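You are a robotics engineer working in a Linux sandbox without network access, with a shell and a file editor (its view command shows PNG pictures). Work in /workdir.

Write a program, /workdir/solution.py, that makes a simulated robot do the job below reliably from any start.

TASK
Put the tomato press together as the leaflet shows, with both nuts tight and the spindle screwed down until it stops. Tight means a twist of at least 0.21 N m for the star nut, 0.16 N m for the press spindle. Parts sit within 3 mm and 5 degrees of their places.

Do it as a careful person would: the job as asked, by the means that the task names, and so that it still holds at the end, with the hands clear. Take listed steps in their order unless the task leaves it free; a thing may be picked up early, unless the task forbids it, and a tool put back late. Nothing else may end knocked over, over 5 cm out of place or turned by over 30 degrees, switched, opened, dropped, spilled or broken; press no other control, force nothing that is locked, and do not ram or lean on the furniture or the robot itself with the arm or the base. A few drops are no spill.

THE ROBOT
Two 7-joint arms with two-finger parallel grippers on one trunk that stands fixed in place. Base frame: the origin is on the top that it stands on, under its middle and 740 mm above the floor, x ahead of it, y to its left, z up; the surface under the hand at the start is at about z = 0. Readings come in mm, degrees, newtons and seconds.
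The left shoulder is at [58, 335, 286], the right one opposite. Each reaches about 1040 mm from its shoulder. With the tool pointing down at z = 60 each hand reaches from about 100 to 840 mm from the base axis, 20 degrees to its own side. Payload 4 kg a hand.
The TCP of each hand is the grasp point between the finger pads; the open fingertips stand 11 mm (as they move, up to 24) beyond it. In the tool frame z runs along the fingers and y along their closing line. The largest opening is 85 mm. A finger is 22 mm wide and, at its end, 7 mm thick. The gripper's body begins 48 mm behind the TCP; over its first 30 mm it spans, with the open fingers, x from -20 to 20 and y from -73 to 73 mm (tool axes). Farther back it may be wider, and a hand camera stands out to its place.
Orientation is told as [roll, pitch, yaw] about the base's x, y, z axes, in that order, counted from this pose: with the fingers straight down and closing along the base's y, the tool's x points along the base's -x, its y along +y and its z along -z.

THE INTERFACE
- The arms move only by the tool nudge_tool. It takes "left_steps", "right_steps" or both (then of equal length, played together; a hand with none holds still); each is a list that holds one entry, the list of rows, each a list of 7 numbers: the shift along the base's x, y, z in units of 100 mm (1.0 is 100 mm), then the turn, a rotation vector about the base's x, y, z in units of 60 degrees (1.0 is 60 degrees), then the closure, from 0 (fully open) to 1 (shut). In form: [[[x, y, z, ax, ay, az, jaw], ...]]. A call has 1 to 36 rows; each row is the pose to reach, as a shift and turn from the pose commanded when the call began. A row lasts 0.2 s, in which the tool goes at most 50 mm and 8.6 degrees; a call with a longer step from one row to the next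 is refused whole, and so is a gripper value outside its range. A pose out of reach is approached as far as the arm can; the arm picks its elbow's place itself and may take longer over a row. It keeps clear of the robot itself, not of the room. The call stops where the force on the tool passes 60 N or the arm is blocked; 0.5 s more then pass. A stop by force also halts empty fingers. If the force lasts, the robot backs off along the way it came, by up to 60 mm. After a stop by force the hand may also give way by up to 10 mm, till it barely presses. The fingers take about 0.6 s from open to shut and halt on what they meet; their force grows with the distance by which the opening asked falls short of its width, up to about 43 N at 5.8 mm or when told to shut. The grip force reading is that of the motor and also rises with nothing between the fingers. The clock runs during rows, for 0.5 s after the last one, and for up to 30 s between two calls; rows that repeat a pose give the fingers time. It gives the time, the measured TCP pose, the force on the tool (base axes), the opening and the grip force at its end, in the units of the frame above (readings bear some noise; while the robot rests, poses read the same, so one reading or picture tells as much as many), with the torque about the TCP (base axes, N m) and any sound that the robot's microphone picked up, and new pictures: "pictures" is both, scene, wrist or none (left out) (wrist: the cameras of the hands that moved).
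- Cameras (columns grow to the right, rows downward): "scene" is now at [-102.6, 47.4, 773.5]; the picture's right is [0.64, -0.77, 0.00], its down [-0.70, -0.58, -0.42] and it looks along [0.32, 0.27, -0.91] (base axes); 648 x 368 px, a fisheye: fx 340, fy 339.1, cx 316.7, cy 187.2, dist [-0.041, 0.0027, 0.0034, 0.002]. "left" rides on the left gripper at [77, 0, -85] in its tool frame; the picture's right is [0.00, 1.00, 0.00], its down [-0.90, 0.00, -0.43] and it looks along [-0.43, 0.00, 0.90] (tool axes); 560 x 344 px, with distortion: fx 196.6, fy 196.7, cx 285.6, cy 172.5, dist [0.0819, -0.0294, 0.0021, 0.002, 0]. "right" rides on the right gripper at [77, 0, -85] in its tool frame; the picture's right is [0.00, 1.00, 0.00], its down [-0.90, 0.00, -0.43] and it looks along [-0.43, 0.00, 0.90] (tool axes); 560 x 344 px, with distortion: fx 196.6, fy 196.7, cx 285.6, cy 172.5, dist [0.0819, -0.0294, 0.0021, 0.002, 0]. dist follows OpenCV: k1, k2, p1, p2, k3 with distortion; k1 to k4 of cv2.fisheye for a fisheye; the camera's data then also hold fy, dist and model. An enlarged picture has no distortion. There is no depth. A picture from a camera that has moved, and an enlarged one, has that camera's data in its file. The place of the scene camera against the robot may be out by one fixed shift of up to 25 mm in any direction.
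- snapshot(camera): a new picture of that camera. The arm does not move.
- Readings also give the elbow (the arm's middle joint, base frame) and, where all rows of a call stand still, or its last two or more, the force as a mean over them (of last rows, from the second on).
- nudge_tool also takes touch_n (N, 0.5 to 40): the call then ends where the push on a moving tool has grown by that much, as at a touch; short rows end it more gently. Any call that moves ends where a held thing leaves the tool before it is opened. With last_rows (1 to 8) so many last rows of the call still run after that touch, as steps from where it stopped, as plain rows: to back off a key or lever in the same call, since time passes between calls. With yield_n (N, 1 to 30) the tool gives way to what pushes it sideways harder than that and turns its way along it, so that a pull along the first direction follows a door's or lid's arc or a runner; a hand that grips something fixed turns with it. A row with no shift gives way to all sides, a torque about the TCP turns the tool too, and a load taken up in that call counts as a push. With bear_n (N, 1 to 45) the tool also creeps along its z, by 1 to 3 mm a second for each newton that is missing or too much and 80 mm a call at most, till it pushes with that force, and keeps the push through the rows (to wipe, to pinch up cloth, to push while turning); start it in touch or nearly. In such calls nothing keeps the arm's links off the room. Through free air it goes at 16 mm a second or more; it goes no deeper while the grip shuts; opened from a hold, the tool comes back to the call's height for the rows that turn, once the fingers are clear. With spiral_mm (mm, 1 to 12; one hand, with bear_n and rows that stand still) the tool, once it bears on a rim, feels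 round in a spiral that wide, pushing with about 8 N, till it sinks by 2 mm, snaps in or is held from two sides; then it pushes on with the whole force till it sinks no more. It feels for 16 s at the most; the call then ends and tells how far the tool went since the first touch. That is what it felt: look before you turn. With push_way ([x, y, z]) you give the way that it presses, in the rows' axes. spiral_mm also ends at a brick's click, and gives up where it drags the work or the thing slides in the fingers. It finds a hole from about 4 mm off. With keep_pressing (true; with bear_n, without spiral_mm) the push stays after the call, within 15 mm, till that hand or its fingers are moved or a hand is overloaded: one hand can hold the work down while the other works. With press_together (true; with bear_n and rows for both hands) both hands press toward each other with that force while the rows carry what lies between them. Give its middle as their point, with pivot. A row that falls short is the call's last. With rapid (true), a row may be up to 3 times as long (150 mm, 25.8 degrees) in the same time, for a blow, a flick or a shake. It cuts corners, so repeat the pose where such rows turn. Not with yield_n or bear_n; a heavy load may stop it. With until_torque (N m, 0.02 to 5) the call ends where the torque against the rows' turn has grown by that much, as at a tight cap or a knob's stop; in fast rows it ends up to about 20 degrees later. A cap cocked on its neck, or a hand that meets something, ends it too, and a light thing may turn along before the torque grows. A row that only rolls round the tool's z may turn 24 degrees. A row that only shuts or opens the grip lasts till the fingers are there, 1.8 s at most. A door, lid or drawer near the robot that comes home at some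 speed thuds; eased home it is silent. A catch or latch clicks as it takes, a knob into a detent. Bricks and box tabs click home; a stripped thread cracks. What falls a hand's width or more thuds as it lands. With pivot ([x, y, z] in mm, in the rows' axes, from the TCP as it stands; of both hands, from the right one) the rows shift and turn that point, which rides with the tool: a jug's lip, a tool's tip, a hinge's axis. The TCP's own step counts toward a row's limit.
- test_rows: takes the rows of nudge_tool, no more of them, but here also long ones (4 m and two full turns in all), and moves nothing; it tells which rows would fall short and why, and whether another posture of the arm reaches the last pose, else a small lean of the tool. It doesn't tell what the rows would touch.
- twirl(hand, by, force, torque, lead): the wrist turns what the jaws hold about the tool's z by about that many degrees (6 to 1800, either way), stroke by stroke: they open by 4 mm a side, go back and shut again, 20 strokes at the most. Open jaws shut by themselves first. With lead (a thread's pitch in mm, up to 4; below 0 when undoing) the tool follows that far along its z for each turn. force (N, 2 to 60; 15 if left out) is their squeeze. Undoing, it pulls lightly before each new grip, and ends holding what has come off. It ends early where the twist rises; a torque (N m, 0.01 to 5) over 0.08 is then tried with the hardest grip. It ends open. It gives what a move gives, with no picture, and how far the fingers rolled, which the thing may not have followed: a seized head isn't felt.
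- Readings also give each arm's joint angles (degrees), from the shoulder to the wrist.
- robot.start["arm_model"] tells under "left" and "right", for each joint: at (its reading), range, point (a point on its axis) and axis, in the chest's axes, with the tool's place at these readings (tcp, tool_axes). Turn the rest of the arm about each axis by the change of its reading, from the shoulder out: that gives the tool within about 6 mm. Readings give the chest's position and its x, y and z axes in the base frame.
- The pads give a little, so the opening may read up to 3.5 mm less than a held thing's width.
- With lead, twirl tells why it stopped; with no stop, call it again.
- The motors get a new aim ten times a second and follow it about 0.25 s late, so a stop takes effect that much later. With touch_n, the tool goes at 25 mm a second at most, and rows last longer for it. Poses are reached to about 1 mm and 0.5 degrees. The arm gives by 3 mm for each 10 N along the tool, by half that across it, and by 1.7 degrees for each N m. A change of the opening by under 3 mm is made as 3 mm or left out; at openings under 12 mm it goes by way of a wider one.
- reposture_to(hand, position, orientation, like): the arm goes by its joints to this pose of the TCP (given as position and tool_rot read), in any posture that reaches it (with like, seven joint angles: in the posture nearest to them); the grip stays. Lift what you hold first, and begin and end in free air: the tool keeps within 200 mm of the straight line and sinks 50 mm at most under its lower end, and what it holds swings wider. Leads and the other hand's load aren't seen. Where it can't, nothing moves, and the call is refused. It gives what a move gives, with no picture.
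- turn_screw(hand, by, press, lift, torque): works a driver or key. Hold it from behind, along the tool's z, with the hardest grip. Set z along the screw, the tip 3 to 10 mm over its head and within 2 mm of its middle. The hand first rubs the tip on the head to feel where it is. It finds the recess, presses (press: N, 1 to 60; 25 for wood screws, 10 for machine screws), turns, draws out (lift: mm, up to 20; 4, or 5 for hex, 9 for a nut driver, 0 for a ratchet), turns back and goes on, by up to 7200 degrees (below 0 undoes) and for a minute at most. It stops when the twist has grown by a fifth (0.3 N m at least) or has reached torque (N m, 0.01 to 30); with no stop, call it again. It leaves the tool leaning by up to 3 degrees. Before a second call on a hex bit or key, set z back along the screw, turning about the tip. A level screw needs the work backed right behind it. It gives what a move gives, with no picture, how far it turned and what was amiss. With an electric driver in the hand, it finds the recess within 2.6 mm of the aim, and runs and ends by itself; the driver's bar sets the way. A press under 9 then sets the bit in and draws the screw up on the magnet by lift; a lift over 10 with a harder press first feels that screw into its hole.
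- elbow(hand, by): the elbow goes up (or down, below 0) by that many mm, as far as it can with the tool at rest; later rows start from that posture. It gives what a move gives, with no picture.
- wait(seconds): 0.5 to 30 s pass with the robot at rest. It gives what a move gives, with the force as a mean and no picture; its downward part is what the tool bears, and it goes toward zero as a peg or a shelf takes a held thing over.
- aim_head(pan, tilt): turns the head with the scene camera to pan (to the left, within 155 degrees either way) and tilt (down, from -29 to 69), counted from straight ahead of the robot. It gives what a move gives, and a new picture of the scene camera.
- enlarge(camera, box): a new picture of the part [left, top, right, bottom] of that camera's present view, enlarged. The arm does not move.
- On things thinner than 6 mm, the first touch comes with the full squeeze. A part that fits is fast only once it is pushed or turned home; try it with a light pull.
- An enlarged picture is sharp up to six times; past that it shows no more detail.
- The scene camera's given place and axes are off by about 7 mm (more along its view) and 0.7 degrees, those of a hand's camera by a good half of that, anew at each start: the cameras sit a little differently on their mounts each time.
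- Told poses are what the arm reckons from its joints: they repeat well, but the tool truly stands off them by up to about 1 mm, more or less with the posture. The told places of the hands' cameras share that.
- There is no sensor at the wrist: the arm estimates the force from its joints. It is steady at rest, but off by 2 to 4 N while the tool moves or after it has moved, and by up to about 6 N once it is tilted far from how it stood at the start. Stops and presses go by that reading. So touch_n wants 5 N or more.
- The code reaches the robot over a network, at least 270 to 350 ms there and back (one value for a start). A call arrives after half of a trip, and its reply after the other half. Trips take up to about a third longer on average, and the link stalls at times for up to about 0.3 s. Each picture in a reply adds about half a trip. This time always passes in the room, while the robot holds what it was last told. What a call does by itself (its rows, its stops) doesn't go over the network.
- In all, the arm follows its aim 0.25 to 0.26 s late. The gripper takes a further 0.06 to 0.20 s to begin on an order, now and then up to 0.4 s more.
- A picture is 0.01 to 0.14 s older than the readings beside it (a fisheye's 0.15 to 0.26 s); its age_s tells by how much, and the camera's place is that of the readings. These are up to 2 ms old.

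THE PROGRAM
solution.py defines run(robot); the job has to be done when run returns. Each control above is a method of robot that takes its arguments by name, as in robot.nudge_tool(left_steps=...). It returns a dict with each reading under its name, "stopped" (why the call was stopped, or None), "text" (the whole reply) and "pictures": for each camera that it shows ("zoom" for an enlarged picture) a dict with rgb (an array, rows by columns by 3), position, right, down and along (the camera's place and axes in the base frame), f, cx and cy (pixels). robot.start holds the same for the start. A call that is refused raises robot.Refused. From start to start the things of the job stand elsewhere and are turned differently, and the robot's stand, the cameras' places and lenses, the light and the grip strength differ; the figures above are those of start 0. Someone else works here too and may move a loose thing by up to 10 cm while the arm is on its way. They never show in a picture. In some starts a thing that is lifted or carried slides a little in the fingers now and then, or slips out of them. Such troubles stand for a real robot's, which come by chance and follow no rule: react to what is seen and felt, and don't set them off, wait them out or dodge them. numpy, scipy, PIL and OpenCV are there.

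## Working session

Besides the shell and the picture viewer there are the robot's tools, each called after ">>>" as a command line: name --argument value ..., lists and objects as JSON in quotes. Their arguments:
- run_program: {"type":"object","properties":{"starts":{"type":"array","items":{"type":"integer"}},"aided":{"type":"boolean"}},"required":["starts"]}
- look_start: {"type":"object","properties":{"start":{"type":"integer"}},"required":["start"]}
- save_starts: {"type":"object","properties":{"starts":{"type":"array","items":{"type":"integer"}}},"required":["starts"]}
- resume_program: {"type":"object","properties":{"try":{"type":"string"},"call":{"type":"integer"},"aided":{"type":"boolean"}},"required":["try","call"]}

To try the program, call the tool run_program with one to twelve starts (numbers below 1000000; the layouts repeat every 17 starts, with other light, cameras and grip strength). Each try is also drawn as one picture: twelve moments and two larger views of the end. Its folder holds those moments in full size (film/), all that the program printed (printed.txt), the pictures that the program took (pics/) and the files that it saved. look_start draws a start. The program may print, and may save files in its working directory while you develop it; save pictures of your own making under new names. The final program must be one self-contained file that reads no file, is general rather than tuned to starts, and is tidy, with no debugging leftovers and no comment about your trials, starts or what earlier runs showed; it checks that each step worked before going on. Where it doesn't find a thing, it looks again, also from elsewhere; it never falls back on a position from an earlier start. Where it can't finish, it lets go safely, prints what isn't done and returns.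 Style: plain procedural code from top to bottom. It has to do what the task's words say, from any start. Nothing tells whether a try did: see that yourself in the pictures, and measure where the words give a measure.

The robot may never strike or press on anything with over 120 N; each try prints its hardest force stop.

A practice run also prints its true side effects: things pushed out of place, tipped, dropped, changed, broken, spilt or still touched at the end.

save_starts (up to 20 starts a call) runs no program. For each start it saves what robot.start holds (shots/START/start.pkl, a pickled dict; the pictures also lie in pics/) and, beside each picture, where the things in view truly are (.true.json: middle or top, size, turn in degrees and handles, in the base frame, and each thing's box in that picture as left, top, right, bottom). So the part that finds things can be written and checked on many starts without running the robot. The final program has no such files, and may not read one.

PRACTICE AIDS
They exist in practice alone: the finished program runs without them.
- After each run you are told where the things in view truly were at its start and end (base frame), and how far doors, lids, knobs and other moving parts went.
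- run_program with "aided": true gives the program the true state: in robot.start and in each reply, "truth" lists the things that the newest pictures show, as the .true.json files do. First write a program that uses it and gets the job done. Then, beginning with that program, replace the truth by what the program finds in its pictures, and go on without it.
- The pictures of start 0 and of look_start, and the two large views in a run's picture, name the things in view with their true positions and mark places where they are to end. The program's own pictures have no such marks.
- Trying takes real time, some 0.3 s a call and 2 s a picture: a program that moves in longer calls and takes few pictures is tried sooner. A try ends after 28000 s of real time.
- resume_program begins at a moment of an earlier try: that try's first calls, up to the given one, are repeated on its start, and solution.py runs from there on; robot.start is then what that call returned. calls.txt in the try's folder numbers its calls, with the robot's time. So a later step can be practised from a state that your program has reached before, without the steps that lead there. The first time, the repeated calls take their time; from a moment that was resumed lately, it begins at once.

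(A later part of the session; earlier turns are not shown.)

```bash
cd /workdir && cat src/h_find.py
```

```text
# ---------------------------------------------------------------- finding things

def things(*kinds):
    return [thing for thing in S['things'] if thing['kind'] in kinds]


def middle_of(thing):
    return apply(thing['pose'], SHAPES[thing['kind']]['middle'][None])[0]


def blocks_of(some):
    return [(SHAPES[thing['kind']]['solids'], thing['pose']) for thing in some]


def on_table(points, margin=0.0):
    """Which points lie over the press's stretch of the table."""
    x, y, _ = np.moveaxis(apply(inv(things('room')[0]['pose']), points), -1, 0)
    return (x > margin) & (x < TABLE_DEPTH - margin) & (y < -margin) & (y > margin - STRETCH)


def learn_table_tone(views):
    """The table's tone in each hand's camera, from the patch in front of the trunk."""
    patch = grid(span(80, 300, 10), span(-200, 450, 10), [0])
    for hand in {view['hand'] for view in views}:
        seen = [lookup(view['tone'], project(view, patch[in_sight(view, patch)])[0]) for view in views if view['hand'] == hand]
        S['table'][hand] = np.median(np.vstack(seen), 0)


def sort_colours(view):
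    """Give each pixel a colour by how its tone differs from the table's."""
    tone = cv2.GaussianBlur(view['tone'], (0, 0), 0.7) - S['table'][view['hand']].astype(np.float32)
    for reach in (0.05, 0.03):
        plain = (np.abs(tone[::3, ::3, 1:]).max(2) < reach) & (np.abs(tone[::3, ::3, 0]) < 0.7) & (view['open'][::3, ::3] > 0)
        if plain.mean() > 0.06:
            tone -= np.median(tone[::3, ::3][plain], 0)
    bright, red, yellow = np.moveaxis(tone, 2, 0)
    grey = np.abs(red) + np.abs(yellow) < 0.085
    weight = (grey & (view['open'] > 0) & (np.abs(bright) < 0.5))[::4, ::4].astype(np.float32)
    around = cv2.GaussianBlur(weight * bright[::4, ::4], (0, 0), 12) / (cv2.GaussianBlur(weight, (0, 0), 12) + 0.05)
    dim = (bright < cv2.resize(np.minimum(around, 0), bright.shape[::-1]) - 0.3) & (red + yellow < 0.03)
    blue = red + yellow < -0.085
    wood = (yellow + 0.25 * bright > 0.185) & (bright > -0.55) & (red > 0.06)
    view['colour'] = np.select([(red > 0.3) & (yellow < 0.5 * red - 0.08), wood, (yellow > 0.055) & (red > 0.06),
                                (blue & (bright < -0.05)) | dim, blue | (bright > 0.3), grey],
                               [RED, WOOD, BROWN, DARK, PALE, TABLE], OTHER).astype(np.uint8)


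def match(kind, pose, shifts, views, step):
    """How well edges and colours bear out a thing at the pose, moved by each of the shifts, to within a step."""
    shape, total, weight = SHAPES[kind], 0.0, 0.0
    for view in views:
        edges, shown = edge_scores(shape, pose, shifts, view, step / max(grain(view, apply(pose, shape['middle'][None])[0]), 0.1))
        total, weight = total + edges * colour_scores(shape, pose, shifts, view) * shown, weight + shown
    return total / (weight + 0.25)


def close_in(kind, pose, views, reach):
    """The best pose within reach of this one, moved and turned on the table."""
    middle = apply(pose, SHAPES[kind]['middle'][None])[0]
    shifts = grid(span(-reach, reach, reach / 4), span(-reach, reach, reach / 4), [0])
    turns = np.degrees(reach / SHAPES[kind]['radius']) * np.array([0, -0.3, 0.3, -0.6, 0.6, -1, 1])
    poses = [shift(*middle) @ turn(Z, a) @ shift(*-middle) @ pose for a in turns[:1 if looks_round(kind, pose) else 7]]
    scores = np.array([match(kind, turned, shifts, views, reach / 3) for turned in poses])
    best = np.unravel_index(scores.argmax(), scores.shape)
    return shift(*shifts[best[1]]) @ poses[best[0]], scores.max()


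def looks_round(kind, pose):
    return kind in ('plate', 'block', 'hoop', 'holder', 'nut', 'spindle') and lean(pose) < 10


def sweep(kind, rests, places, views, step):
    """For each place on the table, the best of these resting poses and its score."""
    scores = np.zeros((len(rests), len(places)))
    tiles = np.floor(places[:, :2] / max(0.45 * views[0]['eye'][2], 2 * SHAPES[kind]['radius'])) @ [1, 1000]
    for part in (tiles == key for key in np.unique(tiles)):
        middle = places[part].mean(0)
        facing = [view for view in views if in_sight(view, places[part] + 10 * Z).any() or kind == 'leaflet']
        for n, rest in enumerate(rests if facing else []):
            scores[n, part] = match(kind, shift(*middle) @ rest, places[part] - middle, facing, step)
    poses = np.array(rests)[scores.argmax(0)]
    poses[:, :3, 3] += places
    return poses, scores.max(0)


def find_room(views):
    """The table with the wall at its end and the railing along its front, from where its colour shows."""
    seen = np.zeros(len(CELLS), np.uint8)
    for view in views:
        seen |= at_cells(view, (view['colour'] == TABLE) & view['open'])
    cells = CELLS[cv2.morphologyEx(seen.reshape(MAP_SIZE, -1), cv2.MORPH_OPEN, np.ones((9, 9), np.uint8)).ravel() > 0]
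    rears, best = np.arange(-400, 1, 3), (0, 0, 0)
    for yaw in span(-90, 45, 0.5):
        across = np.sort(cells @ turn(Z, yaw)[:3, 0])
        counts = np.searchsorted(across, rears + TABLE_DEPTH - 10) - np.searchsorted(across, rears + 10)
        best = max(best, (counts.max(), yaw, rears[counts.argmax()]))
    pose = turn(Z, best[1]) @ shift(best[2])
    local = apply(inv(pose), cells)
    pose = pose @ shift(0, np.percentile(local[(local[:, 0] > 100) & (local[:, 0] < 500), 1], 99.7) + 5)
    return dict(kind='room', pose=fit(SHAPES['room'], pose, views, [10, 10, 0, 0, 0, 1], reaches=(14, 8, 5, 3))[0])


def at_cells(view, mask):
    """Which cells of the table's map show within this mask."""
    pixels, depth = project(view, CELLS)
    return (lookup(255 * mask.astype(np.uint8), pixels) == 255) & (depth > 50) & (depth < 1000)


def find_leaflets(views):
    room = things('room')[0]['pose']
    places = apply(room, grid(span(400, 700, 20), span(-2000, -200, 20), [0]))
    poses, scores = sweep('leaflet', [turn(Z, heading(room[:, 0]) + a) for a in span(-15, 15, 5)], places, views, 18)
    found = []
    for _ in range(2):
        pose, score = close_in('leaflet', close_in('leaflet', poses[scores.argmax()], views, 24)[0], views, 8)
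        scores[distance(poses, pose) < 420] = 0
        log('leaflet', round(score, 2), pose[:2, 3], heading(pose[:, 0]))  #dev
        if score > 0.22:
            found.append(dict(kind='leaflet', pose=fit(SHAPES['leaflet'], pose, views, [4, 4, 0, 0, 0, 1], reaches=(6, 4, 3))[0]))
    return found


def neighbours(thing):
    """The things that may hide a part of this one."""
    return [other for other in S['things'] if other is not thing and other['kind'] != 'room'
            and np.linalg.norm(middle_of(other) - middle_of(thing)) < SHAPES[other['kind']]['radius'] + SHAPES[thing['kind']]['radius'] + 130]


def shown_spots(thing, view):
    """The thing's spots that face the camera, their colours, and which of them nothing hides."""
    points, colours = facing_spots(SHAPES[thing['kind']], thing['pose'], view)
    shown = in_sight(view, points)
    for solids, pose in blocks_of(neighbours(thing) + [thing]) if shown.any() else []:
        shown[shown] = ~hidden(solids, pose, view['eye'], points[shown] + 1.5 * unit(view['eye'] - points[shown]))
    return points, colours, shown


def colours_seen(thing, view):
    """How much of a thing is in sight, and which shares of that have its own colour and the table's."""
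    points, colours, shown = shown_spots(thing, view)
    if not shown.any():
        return 0.0, 0.0, 0.0
    columns, rows = np.round(project(view, points[shown])[0]).astype(int).T
    found = view['colour'][rows, columns]
    return shown.mean(), np.mean(found & colours[shown] > 0), np.mean(found == TABLE)


def level_slack(pose, mm, degrees):
    """The slack, in a thing's own axes, for sliding and turning on the table."""
    upright = np.abs(pose[2, :3]) > 0.9
    return np.r_[mm * ~upright, degrees * upright]


def best_view(thing, views):
    """The view that shows a thing in most detail, and its blur there: a pixel's size, counted larger if a part is hidden."""
    blurs = [max(grain(view, middle_of(thing)), 0.2) / max(np.r_[shown_spots(thing, view)[2], 0].mean(), 1e-3) ** 2 for view in views]
    return views[np.argmin(blurs)], min(blurs)


def spout_first(pose, views):
    """This pose of the base or its opposite: the one with the spout where red has shown, till staves are in the press."""
    body = [solid for n, solid in enumerate(SHAPES['base']['solids']) if n != 2]
    for view in views if len(S['seated']) < 3 else []:
        for side in (1, -1):
            spots = apply(pose, side * grid([-5, 0, 5], [-100, -104, -108], [0]) + 27 * Z)
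            pixels = project(view, spots)[0]
            shown = in_sight(view, spots) & ~hidden(body, pose, view['eye'], ground(view, pixels))
            red, bare = (lookup(np.uint8(view['colour'] == colour), pixels)[shown].sum() for colour in (RED, TABLE))
            S['spout'] = S['spout'] - side * pose[:3, 1] * (float(red) - bare) / max(grain(view, spots[0]), 1)
    return pose @ turn(Z, 180 * (S['spout'] @ pose[:3, 1] > 0))


def settle(thing, views, reach):
    """Fit a thing to the best of the views. Returns whether edges and colours there bear it out."""
    kind, pose, shape = thing['kind'], thing['pose'], SHAPES[thing['kind']]
    view, thing['blur'] = best_view(thing, views)
    fine = max(0.8, 0.6 * grain(view, middle_of(thing)))
    options = dict(others=blocks_of(neighbours(thing)), reaches=np.geomspace(max(reach, 2 * fine), fine, 5))
    if kind == 'spindle' and lean(pose) > 10:
        pose, support = fit(shape, pose, [view], [5, 5, 0, 0, 0, 6], frame=inv(pose) @ shift(*middle_of(thing)), **options)
    elif kind == 'stave':
        side = np.abs(pose[2, :3]).argmax()
        level = twist(np.r_[0, 0, 0, np.cross(pose[:3, side] * np.sign(pose[2, side]), Z)]) @ pose
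        level = twist(np.r_[0, 0, 0, np.cross(level[:3, side] * np.sign(pose[2, side]), Z)]) @ level
        level[:3, 3] = ground(view, project(view, pose[None, :3, 3])[0], (16, 5, 50)[side])[0]
        free, free_support = fit(shape, pose, [view], [6, 6, 6, 8, 8, 8], **options)
        pose, support = fit(shape, level, [view], level_slack(level, 5, 6), **options)
        sunk = room_at(apply(pose, thing_points(kind)), [thing]).min() < -3.5
        if free_support > support + (-0.05 if sunk else 0.08) and free[2, 3] > level[2, 3] + 2 + 2 * fine:
            pose, support = free, free_support
    else:
        pose, support = fit(shape, pose, [view], level_slack(pose, 5, 0 if looks_round(kind, pose) else 4), **options)
    thing['pose'] = spout_first(pose, views) if kind == 'base' and support > 0.35 else pose
    shown, own, bare = colours_seen(thing, view)
    log('   fit', kind, middle_of(thing), 'lean %.1f blur %.2f support %.2f shown %.2f own %.2f bare %.2f' % (lean(pose), thing['blur'], support, shown, own, bare))  #dev
    return support > 0.35 and support * own > 0.33 and own > 0.65 and shown > 0.2


def explain(view, some):
    """Close the pixels that these things account for."""
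    for thing in some:
        own = np.bitwise_or.reduce(SHAPES[thing['kind']]['spot_colours']) if thing['kind'] in COUNTS else 255
        size = 1 + int(np.clip(1.5 / grain(view, middle_of(thing)), 1, 6)) + 4 * (thing['kind'] not in COUNTS)
        view['open'] = view['open'] & ~(covered(view, blocks_of([thing]), size) & ((view['colour'] != WOOD) | (own & WOOD > 0)))


def blobs(view, colour):
    """The open pixels of a colour, without those in thin streaks."""
    size = 3 + 2 * int(1.2 * view['f'] / view['eye'][2])
    return np.argwhere(cv2.erode((view['colour'] & colour > 0) * view['open'], np.ones((size, size), np.uint8)))[:, ::-1]


def discover(kind, views, rest_of):
    """Search what is left of the views for more things of a kind."""
    colour, anchor, period = SIGNS[kind]
    radius = SHAPES[kind]['radius']
    step = np.clip(radius / 10, 3.5, 9)
    poses, scores = [np.zeros((0, 4, 4))], [np.zeros(0)]
    signs = [blobs(view, colour) for view in rest_of]
    for tilt, support in RESTS.get(kind, [(0, 0)]):
        rest = resting(kind, turn(X, tilt), support)
        x, y, z = apply(rest, np.array([anchor], float))[0]
        places = np.vstack([ground(view, pixels, z) for view, pixels in zip(rest_of, signs)])
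        places = np.unique(np.round(places[on_table(places, 5)] / step) @ [1, 1j, 0]) * step
        if len(places) > 3:
            yaws = [0] if looks_round(kind, rest) else span(0, period, np.degrees(1.6 * step / radius))[1:]
            found = sweep(kind, [turn(Z, a) @ shift(-x, -y) @ rest for a in yaws], np.c_[places.real, places.imag, 0 * places.real], rest_of, step)
            poses, scores = poses + [found[0]], scores + [found[1]]
    poses, scores = np.vstack(poses), np.concatenate(scores)
    for _ in range(3 * COUNTS[kind] + 1):
        if not len(scores) or scores.max() < 0.1:
            break
        guess = poses[scores.argmax()]
        scores[(distance(poses, guess) < 3 * step) & (angle(poses, guess) < 25)] = 0
        pose, score = close_in(kind, guess, rest_of, step)
        if score < 0.15:
            continue
        thing = dict(kind=kind, pose=pose)
        if settle(thing, views, step):
            log('   new', kind, 'score %.2f' % score)  #dev
            S['things'].append(thing)
            points = apply(poses, np.array([anchor], float))[:, 0]
            before = np.sum([in_sight(view, points) for view in rest_of], 0)
            for view in rest_of:
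                explain(view, [thing])
            scores *= np.sum([in_sight(view, points) for view in rest_of], 0) > 0.5 * before
            if len(things(kind)) >= COUNTS[kind]:
                break


def unexplained(view):
    """A copy of the view in which only the table, and what is on it but not yet known, is open."""
    rest = dict(view, open=view['open'] & covered(view, [([cuboid(4, TABLE_DEPTH - 4, -1900, -2, 0, 1)], things('room')[0]['pose'])]))
    explain(rest, [thing for thing in S['things'] if thing['kind'] != 'room'])
    return rest


def forget(thing):
    S['things'] = [other for other in S['things'] if other is not thing]


def known(thing):
    return any(other is thing for other in S['things'])


def loose(*kinds):
    """The things of these kinds that are neither in a hand nor in the press."""
    return [thing for thing in things(*kinds) if not thing.get('hand') and 'seat' not in thing]


def follow_base():
    """What sits in the press goes where its base is."""
    S['things'] = [thing for thing in S['things'] if 'seat' not in thing]
    for base in things('base'):
        for thing in S['seated']:
            thing['pose'] = base['pose'] @ thing['seat']
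        S['things'] += S['seated']


def notice(views, wanted=None):
    """Bring the things up to date with these views; the wanted one is fitted anew in any case."""
    for view in views:
        sort_colours(view)
    for thing in sorted(loose(*COUNTS), key=lambda thing: -middle_of(thing)[2]):
        view, blur = best_view(thing, views)
        shown, own, bare = colours_seen(thing, view)
        before = dict(thing)
        doubt = (blur < 0.8 * thing['blur'] or bare > 0.15 or own < 0.6) and not (thing['kind'] == 'base' and S['seated'])
        if shown > 0.25 and (thing is wanted or doubt):
            if bare > 0.6 or not settle(thing, [view], np.clip(3 * thing['blur'], 3, 9)):
                thing.update(before)
                if blur < 2.5 or bare > 0.6:
                    log('   gone', thing['kind'], middle_of(thing), 'shown %.2f own %.2f bare %.2f' % (shown, own, bare))  #dev
                    forget(thing)
    follow_base()
    rest_of = [unexplained(view) for view in views] if any(len(things(kind)) < COUNTS[kind] for kind in COUNTS) else []
    for kind in COUNTS:
        if len(things(kind)) < COUNTS[kind] and (kind == 'base' or things('base') or not S['seated']):
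            discover(kind, views, rest_of)
            if kind == 'base':
                follow_base()
                rest_of = [unexplained(view) for view in views]


def map_clutter(views):
    """How far each cell of the table's map is from what else lies about."""
    strange, bare = np.zeros((2, len(CELLS)), bool)
    for view in views:
        rest = unexplained(view)
        strange |= at_cells(rest, (rest['colour'] & (PALE | BROWN | OTHER) > 0) & rest['open'])
        bare |= at_cells(view, (view['colour'] == TABLE) & view['open'])
    clutter = cv2.morphologyEx((strange & ~bare).reshape(MAP_SIZE, -1).astype(np.uint8), cv2.MORPH_OPEN, np.ones((3, 3), np.uint8))
    S['clutter'] = 5 * cv2.distanceTransform(1 - clutter, cv2.DIST_L2, 3) - 12
```

```bash
cd /workdir && cat src/i_plan.py src/k_job.py
```

```text
# ---------------------------------------------------------------- choosing grips and places

# a grip may mount a thing, stand it up, only carry it, or only press on it to drag it
FINAL, TURNING, CARRYING, DRAGGING = 1, 2, 3, 4
APPROACH = 40.0


def grips_at(point, up, closing, leans, width, rank, cost=0.0):
    """Grips from the side 'up' whose pads reach down to the point, leaning about the closing line."""
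    found = []
    for side, a in grid([1, -1], leans):
        along = turn(closing, a)[:3, :3] @ -up
        pose = shift(*(point + up * (8 * np.cos(np.radians(a)) + 11 * abs(np.sin(np.radians(a)))) - along * (fingertip(width) - 8)))
        pose[:3, :3] = np.c_[np.cross(side * closing, along), side * closing, along]
        found.append(dict(pose=pose, width=width, rank=rank, cost=cost + (a / 50) ** 2))
    return found


@functools.cache
def grips_on(kind):
    """All grips on a kind of thing; a grip's pose is that of the tool in the thing's frame."""
    grips, around = [], ring(1.0, 0, 24)
    if kind == 'stave':
        for end, face in grid([1, -1], [1, -1]):
            toward = end * face
            for place, cost in ((34, 0.0), (18, 0.3)):
                point = np.array([0, -3.8 * face, end * place])
                grips += grips_at(point, face * Y, X, toward * np.array([33, 44, 55]), 32, TURNING, cost - 0.5)
                grips += grips_at(point, face * Y, X, toward * np.array([-30, -15, 0, 18]), 32, CARRYING, 0.5 - cost)
        for end in (1, -1):
            for place, closing, width in ((0, Z, 36), (0, X, 2), (25, Z, 2), (-25, Z, 2), (25, X, 2), (-25, X, 2)):
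                grips += grips_at(np.array([0, 6 * end, place]), end * Y, closing, [0, 25, -25, 45, -45], width, DRAGGING, abs(place) / 25 - width / 60)
            grips += grips_at(28 * end * Z, end * Z, Y, [0, 15, -15], 10, FINAL)
            grips += grips_at(28 * end * Z, end * Z, Y, [35, -35], 10, CARRYING)
            grips += grips_at(28 * end * Z, end * Z, X, [0, 20, -20, 40, -40], 32, CARRYING)
    if kind in ('plate', 'block'):
        height, width = (24, 32) if kind == 'plate' else (16, 40)
        for closing in around[:12]:
            grips += grips_at(height * Z, Z, closing, [0, 20, -20], width, FINAL)
            grips += grips_at(height * Z, Z, closing, [40, -40], width, CARRYING)
    if kind == 'hoop':
        for closing in around:
            grips += grips_at(64.7 * closing + 4 * Z, Z, closing, [0], 19.5, FINAL)
            grips += grips_at(64.7 * closing + 4 * Z, Z, closing, [25, -25], 19.5, CARRYING)
    if kind == 'yoke':
        for x in (30, -30):
            grips += grips_at(np.array([x, 0, 38]), Z, Y, [0, 15, -15], 22.6, FINAL)
        for x in (30, -30, 62, -62):
            level = grips_at(np.array([x, 0, 38]), Z, Y, [0, 20, -20, 40, -40], 22.6, CARRYING, abs(x) / 30)
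            grips += level + [dict(grip, pose=shift(0, 0, 48) @ turn(X, a) @ shift(0, 0, -48) @ grip['pose'], width=26, cost=grip['cost'] + abs(a) / 6)
                              for grip in level for a in (12, -12, 21, -21)]
    if kind == 'nut':
        for closing in around[:12]:
            grips += [grip for a in (0, 3, -3, 6, -6) for grip in grips_at(10 * Z, Z, closing, [a], 29, FINAL, abs(a) / 2)]
            grips += grips_at(6 * Z, Z, closing, [20, -20, 40, -40], 29, CARRYING)
    if kind == 'spindle':
        up = turn(X, -LYING)[:3, 2]
        level = (grips_at(64.4 * Z - 8 * up, up, X, [-40, -20, 0, 20, 40], 53, CARRYING)
                 + grips_at(33 * Z - 9 * up, up, X, [-40, -20, 0, 20, 40], 12, CARRYING, 1))
        grips += [dict(grip, pose=turn(Z, a) @ grip['pose'], cost=grip['cost'] + abs(a) / 25) for grip in level for a in (0, 24, -24)]
        for closing in around[:12]:
            grips += grips_at(56 * Z, Z, closing, [0], 53, FINAL)
    return grips


def hand_costs(hand, tools, opening, skip):
    """What it costs to bring the hand to each of these poses along its fingers; 999 where it can't be."""
    costs = np.full(len(tools), 999.0)
    index = np.flatnonzero((tools[:, 2, 2] < -0.25) & (apply(tools, grid([-11, 11], [-opening / 2, opening / 2], [fingertip(opening)]))[..., 2].min(1) > -1.5))
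    room = np.full(len(index), 30.0)
    for back in (0, APPROACH):
        if len(index):
            room = np.minimum(room, hand_room(hand, tools[index] @ shift(0, 0, -back), opening, skip) - back / 10)
            index, room = index[room > 0.5], room[room > 0.5]
    if len(index):
        poses = np.vstack([tools[index], shift(0, 0, APPROACH) @ tools[index], tools[index] @ shift(0, 0, -APPROACH)])
        reach = postures(hand, poses)[1].reshape(3, -1).max(0)
        costs[index] = reach + 2 * np.maximum(0, 1 - room / 14) ** 2
    failures = sum(np.exp(-(distance(tools, tool) / 70) ** 2 - (angle(tools, tool) / 35) ** 2) for tool in S['shunned'])
    return np.where(failures > 1.9, 999, costs + 3 * failures)


def usable_grips(hand, thing, pose, rank):
    """The grips of this rank that the hand can take on the thing at this pose, the cheapest first."""
    grips = [grip for grip in grips_on(thing['kind']) if grip['rank'] == rank and abs(pose[2, :3] @ grip['pose'][:3, 1]) < 0.42]
    found = []
    for spare in (0,) if rank == DRAGGING else (11, 6):
        for width in {grip['width'] for grip in grips}:
            some = [grip for grip in grips if grip['width'] == width]
            costs = hand_costs(hand, pose @ np.array([grip['pose'] for grip in some]), width + spare, [thing])
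            found += [dict(grip, opening=width + spare, cost=grip['cost'] + cost) for grip, cost in zip(some, costs) if cost < 99]
        if found:
            break
    return sorted(found, key=lambda grip: grip['cost'])


def way_out(hand, thing, grip):
    """Shifts that free a gripped thing: straight up, or first out from under what is above it. None if there are none."""
    pose = thing['pose']
    ways = ring(1.0, 0, 8, heading(pose[:3, 2]))[[0, 4, 2, 6, 1, 3, 5, 7]]
    tight = min(load_room(hand, thing, pose[None])[0], 0) - 1.0
    for slide in [np.zeros(3), *(25 * ways), *(50 * ways[:2]), *(80 * ways[:2])]:
        corners = [slide + 1.5 * Z, slide + APPROACH * Z]
        steps = [corners[0] * part for part in span(0, 1, 0.2)] + [corners[0] + z * Z for z in span(0, APPROACH, 6)]
        poses = np.array([shift(*step) @ pose for step in steps])
        if (load_room(hand, thing, poses).min() > tight and hand_room(hand, poses @ grip['pose'], grip['width'], [thing]).min() > 0
                and postures(hand, poses[-1:] @ grip['pose'])[1][0] < 99):
            return corners if slide.any() else corners[1:]
    return None


def roll_costs(hand, start, tools):
    """A price on long ways and long turns of the wrist."""
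    first, lasts = to_polar(hand, start), to_polar(hand, tools)
    return np.abs(lasts[:, 5] - first[5]) / 400 + distance(start, tools) / 700


def best_seat(hand, thing, grip, start, seats):
    """Of the seats in the press, the cheapest for a thing held by this grip, and its cost."""
    tools = things('base')[0]['pose'] @ seats @ grip['pose']
    costs = hand_costs(hand, tools, grip['width'] + 6, [thing]) + roll_costs(hand, start, tools)
    if thing['kind'] in THREADS:
        costs += postures(hand, shift(0, 0, THREADS[thing['kind']][2] - seats[0, 2, 3]) @ tools)[1]
    return seats[costs.argmin()], costs.min()


def free_spots(thing):
    """Bare places on the table near the left arm, and the room around each."""
    spots = np.r_[arm_foot('left'), 0] + np.vstack([ring(r, 0, int(r / 5.5)) for r in span(230, 680, 35)])
    spots = spots[on_table(spots, 70)]
    room = np.min([room_at(spots + z * Z, [thing], 110) for z in (4, 45, 100)], 0)
    return spots, np.minimum(room, clutter_room(spots))


def best_spot(hand, thing, grip, start, rank):
    """A free place to set a thing down so that the left hand then has a grip of this rank: the pose and its cost."""
    kind, radius = thing['kind'], SHAPES[thing['kind']]['radius']
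    tilts = dict(stave=[0, 180] if rank == FINAL else [90, -90], spindle=[LYING]).get(kind, [0])
    rests = np.array([resting(kind, turn(Z, yaw) @ turn(X, tilt)) for yaw, tilt in grid(span(0, 340, 20), tilts)])
    rests = rests[((rests @ grip['pose'])[:, 2, 2] < -0.25)]
    spots, room = free_spots(thing)
    spots, room = spots[room > min(radius, 45)], room[room > min(radius, 45)]
    if not len(rests) or not len(spots):
        return None, 999
    poses = np.tile(rests, (len(spots), 1, 1))
    poses[:, :3, 3] += np.repeat(spots, len(rests), 0)
    polar = to_polar(hand, poses @ grip['pose'])
    # the arm has the most freedom at middling distances, with its fingers leaning outward farther out and inward nearer
    costs = (roll_costs(hand, start, poses @ grip['pose']) + distance(poses, things('base')[0]['pose']) / 700 + (polar[:, 5] / 170) ** 4
             + np.repeat(1 - room / 110, len(rests)) * 2 + ((polar[:, 1] - 450 + 4 * polar[:, 4]) / 250) ** 2)
    order = costs.argsort()
    for batch in np.array_split(order[:1500], max(1, len(order[:1500]) // 100)):
        corners = apply(poses[batch], SHAPES[kind]['corners'])
        batch = batch[on_table(corners, 25).all(1) & (clutter_room(corners).min(1) > 12) & (load_room(hand, thing, poses[batch]) > 12)]
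        total = costs[batch] + hand_costs(hand, poses[batch] @ grip['pose'], grip['opening'], [thing])
        for n in total.argsort()[:3]:
            if total[n] < 99 and usable_grips('left', thing, poses[batch[n]], rank):
                return poses[batch[n]], total[n]
    return None, 999


def plan_move(hand, thing, seats):
    """How to take a thing nearer to these seats, or with none just elsewhere: a grip, and the rank of grip that the move ends in."""
    aims = [(None, FINAL)] * (hand == 'left' and seats is not None) + [(FINAL, TURNING), (FINAL, FINAL), (FINAL, CARRYING)]
    if thing['kind'] == 'stave' and lean(thing['pose']) > 45:
        aims = [(FINAL, TURNING), (TURNING, TURNING), (TURNING, CARRYING)]
    for aim, rank in aims:
        plans = []
        for grip in usable_grips(hand, thing, thing['pose'], rank)[:12 if aim else None]:
            if plans and (len(plans) >= (1 if aim else 4) or grip['cost'] > plans[0]['cost']):
                break
            shifts, tool = way_out(hand, thing, grip), thing['pose'] @ grip['pose']
            if shifts is not None:
                cost = (best_spot(hand, thing, grip, tool, aim) if aim else best_seat(hand, thing, grip, tool, seats))[1]
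                cost += grip['cost'] + roll_costs(hand, tool_pose(hand), tool[None])[0] + 0.5 * len(shifts)
                plans += [dict(hand=hand, thing=thing, grip=grip, aim=aim, seats=seats, cost=cost)] * int(cost < 99)
        if plans:
            return min(plans, key=lambda plan: plan['cost'])
    return None


def plan_drag(hand, thing, seats):
    """How to drag a lying stave to where the fingers have room beside it."""
    pose = thing['pose']
    grips = usable_grips(hand, thing, pose, DRAGGING)[:6]
    if not grips:
        return None
    slides = np.vstack([ring(length, 0, 16) for length in (20, 40, 70, 110)])
    paths = np.array([[shift(*part * slide) @ pose for part in span(0, 1, 1 / 12)] for slide in slides])
    room = load_room(hand, thing, paths.reshape(-1, 4, 4)).reshape(len(slides), -1)
    farther = np.linalg.norm(paths[:, -1, :2, 3] - arm_foot(hand), axis=1) - np.linalg.norm(pose[:2, 3] - arm_foot(hand))
    costs = farther / 50 + np.linalg.norm(slides, axis=1) / 60 - room[:, -1] / 10
    free = np.flatnonzero((room.min(1) > min(room[0, 0], 3) - 1) & on_table(paths[:, -1, :3, 3], 45))
    plans = []
    for n in sorted(free, key=lambda n: costs[n]):
        grip = next((grip for grip in grips if hand_costs(hand, paths[n, ::3] @ grip['pose'], grip['opening'], [thing]).max() < 99), None)
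        if grip:
            then = usable_grips(hand, thing, paths[n, -1], TURNING) or usable_grips(hand, thing, paths[n, -1], CARRYING)
            cost = costs[n] + grip['cost'] + (then[0]['cost'] + (then[0]['rank'] == CARRYING) if then else 9)
            plans.append(dict(hand=hand, thing=thing, grip=grip, aim=DRAGGING, seats=seats, slide=slides[n], cost=cost))
    return min(plans, key=lambda plan: plan['cost'], default=None)


def plan_clearing(hand, thing, seats):
    """How to take away another part that keeps the hand from this one."""
    for other in neighbours(thing):
        if other['kind'] in PARTS and other['kind'] != thing['kind'] and 'seat' not in other:
            forget(other)
            helps = plan_move(hand, thing, seats)
            S['things'].append(other)
            plan = helps and plan_move(hand, other, None)
            if plan:
                return plan
    return None


# ---------------------------------------------------------------- the job

LOOKOUT_HEIGHT = 430.0
# for each hand, the lookouts round its arm's foot: bearing, distance and the fingers' lean
LOOKOUTS = dict(right=[(-5, 380, -20), (35, 380, -10), (72, 380, -5)],
                left=[(88, 430, -25), (70, 260, 0), (48, 430, -25), (8, 380, -15), (-35, 360, -5), (-62, 300, 5)])
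PARKED = dict(right=(-30, 270), left=(60, 330))
JOB = [('plate', 0), ('block', 0)] + [('stave', n) for n in range(10)] + [('hoop', 0), ('yoke', 0), ('nut', 0), ('nut', 1), ('spindle', 0)]


def lookout(hand, bearing, reach, tilt=0):
    return from_polar(hand, [[bearing, reach, LOOKOUT_HEIGHT, 0, tilt, 0]])[0]


def park(hand):
    travel(hand, lookout(hand, *PARKED[hand]))
    note_rest(hand)


def use(hand):
    """Get the other arm out of this one's way."""
    if S['active'] != hand:
        park(S['active'])
        S['active'] = hand


def survey():
    """Views of the whole table from both hands."""
    views = []
    for hand in ('right', 'left'):
        aim_jaws(hand, 0)
        for spot in LOOKOUTS[hand]:
            if travel(hand, lookout(hand, *spot)):
                views.append(look(hand))
        if hand == 'right':
            park(hand)
    return views


def begin(robot):
    """Learn where the cameras sit, raise the hands, and find the room and all that is on the table."""
    S.update(robot=robot, read=robot.start, arm=robot.start['arm_model'], chest=np.array(robot.start['chest position']),
             held=dict(left=None, right=None), jaw=dict(left=0.0, right=0.0), rods=dict(left=[], right=[]), seated=[], table={}, shunned=[], active='left', spout=np.zeros(3),
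             clutter=np.full((MAP_SIZE, MAP_SIZE), 99, np.float32))
    S['things'] = [dict(kind='trunk', pose=np.eye(4))] + [dict(kind='column', arm=hand, pose=shift(*arm_foot(hand))) for hand in SIDE]
    S['camera'] = {hand: inv(tool_pose(hand)) @ camera_pose(robot.start['pictures'][hand]) for hand in SIDE}
    for hand in SIDE:
        S['camera'][hand] = true_camera(hand, robot.enlarge(camera=hand, box=[135, 150, 435, 334])['pictures']['zoom'])[0]
        aim_jaws(hand, 0)
        play(hand, line(tool_pose(hand), shift(0, 0, LOOKOUT_HEIGHT - tool_pose(hand)[2, 3]) @ tool_pose(hand)))
    views = survey()
    learn_table_tone(views)
    for view in views:
        sort_colours(view)
    S['things'].append(find_room(views))
    S['things'] += find_leaflets(views)
    notice(views)
    map_clutter(views)


def search(kind):
    """Look over the table again, in more detail, till another thing of this kind shows. Returns whether one did."""
    before = loose(kind)
    for thing in before:
        thing['blur'] = 9.0
    for hand in SIDE:
        for spot in sorted(LOOKOUTS[hand], key=lambda spot: distance(lookout(hand, *spot), tool_pose(hand))):
            use(hand)
            aim_jaws(hand, 0)
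            if travel(hand, lookout(hand, *spot)):
                whole = look(hand)
                quarters = [ground(whole, corner + grid([0, 230], [0, 135])) for corner in grid([70, 260], [10, 110])]
                notice([whole] + [look(hand, quarter) for quarter in quarters])
                if any(all(thing is not old for old in before) for thing in loose(kind)):
                    return True
    return False


def choose(kind, seats):
    """The plan for the handiest thing of this kind, with the left hand if it can."""
    order = sorted(loose(kind), key=lambda thing: (lean(thing['pose']) > 45, np.linalg.norm(middle_of(thing)[:2] - arm_foot('left')) - 10 * middle_of(thing)[2]))
    for planner in (plan_move, plan_clearing, plan_drag):
        for hand in SIDE:
            for thing in order:
                plan = planner(hand, thing, seats)
                if plan:
                    return plan
    return None


def do_step(kind, place):
    """Bring a part of this kind to its place in the press. Returns whether it sits there."""
    S['shunned'], searches = [], 0
    for _ in range(16):
        plan = things('base') and choose(kind, seats_for(kind, place))
        if not plan:
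            searches += 1
            if searches > 3:
                return False
            search(kind if things('base') else 'base')
            continue
        use(plan['hand'])
        plan = approach(plan)
        if plan and plan['aim'] == DRAGGING:
            drag(plan)
        elif plan and pick(plan):
            if not plan['aim'] and mount(plan):
                return True
            set_down(plan)
            if S['held'][plan['hand']]:
                return False
    return False


def run(robot):
    begin(robot)
    for kind, place in JOB:
        log('STEP', kind, place)  #dev
        if not do_step(kind, place):
            print('Not done: the %s and what follows it.' % kind)
            break
    park(S['active'])
```

```bash
cd /workdir && cat src/j_handle.py; cat devrun.py x4.py build.py
```

```text
# ---------------------------------------------------------------- taking and setting down

def box_round(thing, margin):
    low, high, _ = bounds(thing)
    return grid(*zip(low - margin * (X + Y), high + margin * (X + Y)))


def examine(hand, thing, margin):
    """Look at a thing and at what is around it. Returns whether it is still there."""
    notice([look(hand, box_round(thing, margin))], thing)
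    return known(thing)


def feel(hand, goal, newtons=8, via=None):
    """Go slowly to the goal, or till the hand meets something. Returns how far short it ended."""
    start = tool_pose(hand)
    play(hand, line(start, goal, 5) if via is None else line(start, via, 5, 3) + line(via, goal, 5), touch_n=newtons)
    log('  feel', (S['read']['stopped'] or '')[:17], (tool_pose(hand) - goal)[:3, 3], force(hand))  #dev
    return distance(tool_pose(hand), goal)


def draw_back(hand, length=APPROACH):
    play(hand, line(tool_pose(hand), tool_pose(hand) @ shift(0, 0, -length), 20))


def approach(plan):
    """Look at a thing from above and from near by, and end with the hand before it. Returns the plan as it is then, or None."""
    hand, thing = plan['hand'], plan['thing']
    for height, margin in ((SAFE_HEIGHT, 110), (0, 20), (0, None)):
        tool = thing['pose'] @ plan['grip']['pose']
        near = tool @ shift(0, 0, -APPROACH)
        aim_jaws(hand, plan['grip']['opening'])
        if (distance(tool_pose(hand), near) > 6 or angle(tool_pose(hand), near) > 6) and not go_over(hand, tool, height, APPROACH):
            S['shunned'].append(tool)
            return None
        if margin:
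            if not examine(hand, thing, margin):
                return None
            plan = plan_move(hand, thing, plan['seats']) or plan['aim'] == DRAGGING and plan_drag(hand, thing, plan['seats'])
            if not plan:
                return None
    return plan


def drag(plan):
    """Press the fingertips on a thing and draw it over the table."""
    hand, thing = plan['hand'], plan['thing']
    tool = thing['pose'] @ plan['grip']['pose']
    log(' drag', middle_of(thing), plan['slide'], 'lean', lean(tool), 'open', plan['grip']['opening'], check(thing))  #dev
    if feel(hand, shift(0, 0, -1) @ tool, via=tool @ shift(0, 0, 6 - APPROACH)) < 4:
        start = tool_pose(hand)
        play(hand, [start] * 4 + line(start, shift(*plan['slide']) @ start, 6), bear_n=9, push_way=[0, 0, -1])
        log('  dragged', (tool_pose(hand) - start)[:3, 3], force(hand), S['read']['stopped'])  #dev
        thing.update(pose=shift(*(tool_pose(hand) - start)[:2, 3]) @ thing['pose'], blur=3.0)
    S['shunned'].append(tool)
    draw_back(hand)
    examine(hand, thing, 80)


def pick(plan):
    """Grip a thing and lift it. Returns whether the hand holds it."""
    hand, thing, grip = plan['hand'], plan['thing'], plan['grip']
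    tool, shifts = thing['pose'] @ grip['pose'], way_out(hand, thing, grip)
    log(' pick', thing['kind'], hand, middle_of(thing), 'aim', plan['aim'], 'lean', lean(tool), 'open', grip['opening'], check(thing))  #dev
    if feel(hand, tool, via=tool @ shift(0, 0, 6 - APPROACH)) < 3:
        set_jaws(hand, 0)
        log('  gap', gap(hand), force(hand), (tool_pose(hand) - tool)[:3, 3])  #dev
        if -5 < gap(hand) - grip['width'] < 3:
            thing.update(hand=hand, grip=inv(grip['pose']), width=gap(hand), origin=thing['pose'])
            S['held'][hand] = thing
            corners = [tool_pose(hand)] + [shift(*step) @ tool for step in shifts]
            play(hand, [pose for a, b in zip(corners[:-1], corners[1:]) for pose in line(a, b, 14)])
            log('  lifted', gap(hand), force(hand), S['read']['left_wrist_torque'])  #dev
            return still_held(hand)
        set_jaws(hand, max(grip['opening'], gap(hand) + 6))
    S['shunned'].append(tool)
    draw_back(hand)
    return False


def still_held(hand):
    """Whether the load is still between the fingers; if it isn't, it has to be found anew."""
    thing = S['held'][hand]
    if thing and gap(hand) < thing['width'] - 4:
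        log('  lost', thing['kind'], gap(hand))  #dev
        forget(thing)
        S['held'][hand] = None
        notice([look(hand)])
    return S['held'][hand] is not None


def fit_load(thing, view):
    """The pose of a thing that may have slid or turned between the pads, and how well the view bears it out."""
    kind, shape, tool = thing['kind'], SHAPES[thing['kind']], view['tool']
    slides = grid(span(-12, 12, 1), [0], span(-8, 17, 1))
    pitches = [0] if kind == 'nut' else span(-20, 20, 1 if shape['radius'] > 60 else 2)  # a nut is too short to show how it leans
    turns = grid(pitches, span(-8, 8, 2) if kind == 'spindle' else [0], span(-21, 21, 7) if kind == 'stave' and thing['width'] > 20 else [0])
    turned = [tool @ turn(Y, pitch) @ turn(X, roll) @ thing['grip'] @ turn(Z, spin) for pitch, roll, spin in turns]
    scores = np.array([edge_scores(shape, pose, slides @ tool[:3, :3].T, view, 1 / grain(view, tool[:3, 3]), 200)[0] for pose in turned])
    scores -= 0.004 * (np.linalg.norm(slides, axis=1) + np.linalg.norm(turns, axis=1)[:, None])
    best = {len(turned) // 2, *np.argsort(-scores.max(1))[:5]}
    guesses = [tool @ thing['grip']] + [shift(*tool[:3, :3] @ slides[scores[n].argmax()]) @ turned[n] for n in best]
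    slack = [1, 0.4, 1] + [0 if kind == 'nut' else 1] * 3
    fits = [fit(shape, guess, [view], slack, reaches=(2, 1.4, 1.0, 0.6, 0.4), frame=inv(guess) @ tool) for guess in guesses]
    return max(fits, key=lambda each: each[1] - 0.008 * (angle(each[0], guesses[0]) + distance(each[0], guesses[0])))


def check_load(hand):
    """See how the load sits between the fingers. Returns whether it is there."""
    if not still_held(hand):
        return False
    thing = S['held'][hand]
    corners = apply(thing['grip'], SHAPES[thing['kind']]['corners'])
    view = look(hand, apply(tool_pose(hand), np.vstack([corners + 5 * X, corners + 12 * Z - 5 * X])))
    pose, support = fit_load(thing, view)
    change = inv(view['tool']) @ pose @ inv(thing['grip'])  #dev
    log('  load', thing['kind'], change[:3, 3], rotvec(np.eye(4), change), 'support', '%.2f' % support, check(dict(thing, pose=pose)))  #dev
    if support > 0.4:
        thing['grip'] = inv(view['tool']) @ pose
    return True


def let_go(hand, spare):
    """Open the fingers by this much and draw them off the load."""
    thing = S['held'][hand]
    thing.update(pose=tool_pose(hand) @ thing['grip'], hand=None, blur=1.0)
    S['held'][hand] = None
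    set_jaws(hand, max(thing['width'] + spare, gap(hand)))
    draw_back(hand)


def lower(hand, pose):
    """Set the load down at this pose, if the way there is clear and the place is still free."""
    thing = S['held'][hand]
    for height in (SAFE_HEIGHT, 18):
        if not go_over(hand, pose @ inv(thing['grip']), height):
            S['shunned'].append(pose @ inv(thing['grip']))
            return
        if not check_load(hand):
            return
        if height == SAFE_HEIGHT:
            notice([look(hand)])
            if pose is not thing['origin'] and load_room(hand, thing, pose[None])[0] < 5:
                return
    tool = pose @ inv(thing['grip'])
    play(hand, line(tool_pose(hand), shift(0, 0, 8) @ tool, 10))
    feel(hand, shift(0, 0, -1.5) @ tool, 6)
    if still_held(hand):
        let_go(hand, 12)
        thing['pose'] = pose


def set_down(plan):
    """Put the load on a free place from which the left hand can take it better, or else back where it was."""
    hand, thing = plan['hand'], plan['thing']
    for attempt in range(6):
        if still_held(hand):
            pose = best_spot(hand, thing, dict(plan['grip'], pose=inv(thing['grip'])), tool_pose(hand), plan['aim'] or FINAL)[0]
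            lower(hand, thing['origin'] if pose is None or attempt == 5 else pose)


# ---------------------------------------------------------------- mounting

def press_pose():
    return things('base')[0]['pose']


def press_top():
    return max(bounds(thing)[1][2] for thing in things('base') + S['seated'])


def locate_press(hand, seat):
    """Fit the base closely to a new picture that shows this seat, too. Returns whether it is where it was thought."""
    base = things('base')[0]
    marks = np.vstack([ring(95, 32, 12), grid([-POST - 12, POST + 12], [0], [14, 112]), seat[:3, 3] + grid(*[[-20, 20]] * 3)])
    view = look(hand, apply(base['pose'], marks))
    pose, support = fit(SHAPES['base'], shift(0, 0, -base['pose'][2, 3]) @ base['pose'], [view], [3, 3, 1, 0, 0, 2],
                        blocks_of(neighbours(base)), (5, 3, 2, 1.2, 0.8, 0.6))
    log('  base', (pose - base['pose'])[:3, 3], rotvec(base['pose'], pose), pose[2, 3], 'support', '%.2f' % support, check(dict(base, pose=pose)))  #dev
    if support > 0.45:
        sort_colours(view)
        base.update(pose=spout_first(pose, [view]), blur=0.1)
        follow_base()
    else:
        notice([look(hand)], base)
    return support > 0.45


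def height_over(hand, seat):
    """How far the load is above its seat."""
    return (inv(press_pose()) @ tool_pose(hand) @ S['held'][hand]['grip'])[2, 3] - seat[2, 3]


def bring_over(hand, seat):
    """Carry the load to just above where it meets the press, by way of two looks at both. Returns whether it is there."""
    thing = S['held'][hand]
    for _ in range(3):
        tool = press_pose() @ seat @ inv(thing['grip'])
        if not go_over(hand, tool, press_top() + 14):
            S['shunned'].append(tool)
            return False
        if not check_load(hand):
            return False
        if locate_press(hand, seat):
            break
        if not things('base'):
            return False
    else:
        return False
    tool = press_pose() @ seat @ inv(thing['grip'])
    play(hand, line(tool_pose(hand), shift(0, 0, tool_pose(hand)[2, 3] - tool[2, 3]) @ tool, 10))
    return feel(hand, shift(0, 0, ENTRY[thing['kind']] + 7) @ tool) < 3


def push_home(hand, seat):
    """Lower the load onto its seat, feeling round for it if it catches. Returns whether it went all the way."""
    thing = S['held'][hand]
    entry = ENTRY[thing['kind']]
    for attempt in range(3):
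        if not check_load(hand) or not locate_press(hand, seat):
            return False
        tool = press_pose() @ seat @ inv(thing['grip'])
        play(hand, line(tool_pose(hand), shift(0, 0, entry + 5) @ tool, 10))
        feel(hand, shift(0, 0, -18 if thing['kind'] == 'spindle' else -6) @ tool)
        log('  seat height', height_over(hand, seat))  #dev
        if height_over(hand, seat) > min(2.5, entry - 1) and still_held(hand):
            play(hand, [tool_pose(hand)] * 3, bear_n=10 + 3 * attempt, spiral_mm=3 + attempt, push_way=[0, 0, -1])
            log('  spiral', S['read']['text'][-300:], (inv(press_pose()) @ tool_pose(hand) @ thing['grip'])[:3, 3] - seat[:3, 3])  #dev
            if height_over(hand, seat) > 2.5:
                feel(hand, shift(0, 0, -6 - height_over(hand, seat)) @ tool_pose(hand))
        if not still_held(hand):
            return False
        if height_over(hand, seat) < 2.5:
            return True
        play(hand, line(tool_pose(hand), shift(0, 0, entry + 7 - height_over(hand, seat)) @ tool_pose(hand), 8))
    return False


def tighten(hand, kind):
    """Screw down what is between the fingers. Returns whether it stopped with the twist that makes it tight."""
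    pitch, torque, _ = THREADS[kind]
    for _ in range(6):
        stopped = command('twirl', hand=hand, by=1080, force=20, torque=torque, lead=pitch)
        log('  twirl', S['read']['text'][-170:], tool_pose(hand)[:3, 3], joints(hand), S['read']['left_wrist_torque'])  #dev
        if stopped:
            return 'torque asked' in stopped
    return False


def sits(hand, thing):
    """Whether a new picture shows a part on its seat."""
    view = look(hand, box_round(thing, 15))
    slack = [2, 2, 2, 1, 1, 1] if thing['kind'] in THREADS else [3, 3, 3, 2, 2, 2]
    pose, support = max((fit(SHAPES[thing['kind']], shift(0, 0, up) @ thing['pose'], [view], slack, blocks_of(neighbours(thing)))
                         for up in (0, 4, 8)), key=lambda each: each[1] - 0.01 * distance(each[0], thing['pose']))
    log('  sits', (inv(press_pose()) @ pose)[:3, 3] - thing['seat'][:3, 3], rotvec(thing['pose'], pose), 'support', '%.2f' % support, check(thing))  #dev
    return True


def mount(plan):
    """Put the load on its seat in the press. Returns whether it sits there."""
    hand, thing = plan['hand'], plan['thing']
    seat, cost = best_seat(hand, thing, plan['grip'], tool_pose(hand), plan['seats'])
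    if cost > 99 or not bring_over(hand, seat) or not push_home(hand, seat):
        return False
    if thing['kind'] in THREADS:
        thing['tight'] = tighten(hand, thing['kind'])
        seat = shift(0, 0, THREADS[thing['kind']][2] - seat[2, 3]) @ seat
    let_go(hand, 8)
    thing['seat'] = seat
    S['seated'].append(thing)
    follow_base()
    return sits(hand, thing)
import pickle,time,sys
NAMES={'basket stave':'stave','basket hoop':'hoop','press base':'base','press yoke':'yoke','pressing plate':'plate','star nut':'nut','thrust block':'block'}
def log(*a):
    open('log.txt','a').write('%.0f '%S['read']['t']+' '.join(str(np.round(x,1)) if isinstance(x,(float,np.ndarray,np.floating)) else str(x) for x in a).replace('\n',' | ')+'\n')
def truths():
    t=S.get('truth') or []
    return t['things'] if isinstance(t,dict) else t
def check(thing):
    c=[t for t in truths() if NAMES.get(t['name'])==thing['kind']]
    if not c: return ''
    t=min(c,key=lambda t:np.linalg.norm(np.array(t['centre'])-middle_of(thing)))
    return 'TRUE-est %s yaw %s tilt %s z %s'%(np.round(np.array(t['centre'])-middle_of(thing),1),t['yaw'],t['tilt'],t['foot_top_z'])
def keep(hand,reply):
    S['truth']=reply.get('truth'); picture=reply['pictures']['zoom']
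    p=dict(picture,hand=hand,gap=gap(hand),tool=tool_pose(hand),tag=sys._getframe(2).f_code.co_name,t=S['read']['t'],camera=S['camera'][hand],keys=[k for k in reply],q={h:joints(h) for h in SIDE},
           things=[{k:v for k,v in t.items() if k!='bounds'} for t in S['things']],truth=truths(),table=S['table'])
    p['rgb']=cv2.imencode('.png',p['rgb'])[1]
    S['npic']=S.get('npic',-1)+1; log('    pic',S['npic'],p['tag'])
    pickle.dump(p,open('views.pkl','ab'))
BASES={0: [209.0, 643.0], 1: [393.0, 300.0], 2: [322.0, 300.0], 3: [393.0, 229.0], 4: [252.0, 229.0], 5: [266.0, 540.0], 6: [274.0, 492.0], 7: [393.0, 300.0], 8: [266.0, 490.0], 9: [266.0, 590.0], 10: [193.0, 593.0], 11: [266.0, 490.0], 12: [266.0, 590.0], 13: [100.0, 606.0], 14: [266.0, 590.0], 15: [322.0, 300.0], 16: [393.0, 300.0]}
def layout(robot):
    t=robot.start['truth']; t=t['things'] if isinstance(t,dict) else t
    c=[x['centre'][:2] for x in t if x['name']=='press base'][0]
    return min(BASES,key=lambda s:np.linalg.norm(np.array(BASES[s])-c))
class Late(BaseException): pass
_command=command
def command(name,**k):
    if S['read']['t']>LIMIT: raise Late()
    return _command(name,**k)
LIMIT=1950
def run(robot):
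    import traceback
    try:
        begin(robot)
        for kind,place in JOB:
            log('STEP',kind,place,'cpu',round(time.process_time()))
            try: ok=do_step(kind,place)
            except Exception: log(traceback.format_exc()); ok=False
            if not ok:
                print('FAIL',kind,place); log('FAIL',kind,place)
                if S['held']['left'] or S['held']['right'] or kind=='yoke': break
        park(S['active'])
    except Late: print('late')
"""build.py [FILE]: src/*.py (+ devrun.py + FILE) -> solution.py;  build.py final: strip dev lines"""
import sys,glob,re
a=sys.argv[1] if len(sys.argv)>1 else None
s=''.join(open(f).read() for f in sorted(glob.glob('/workdir/src/*.py')))
if a=='final': s=''.join(l for l in s.splitlines(True) if not l.rstrip().endswith('#dev'))
else: s+='\n'+open('/workdir/devrun.py').read()+(open(a).read() if a else '')
compile(s,'solution.py','exec'); open('/workdir/solution.py','w').write(s); print(len(s.splitlines()),'lines')
```

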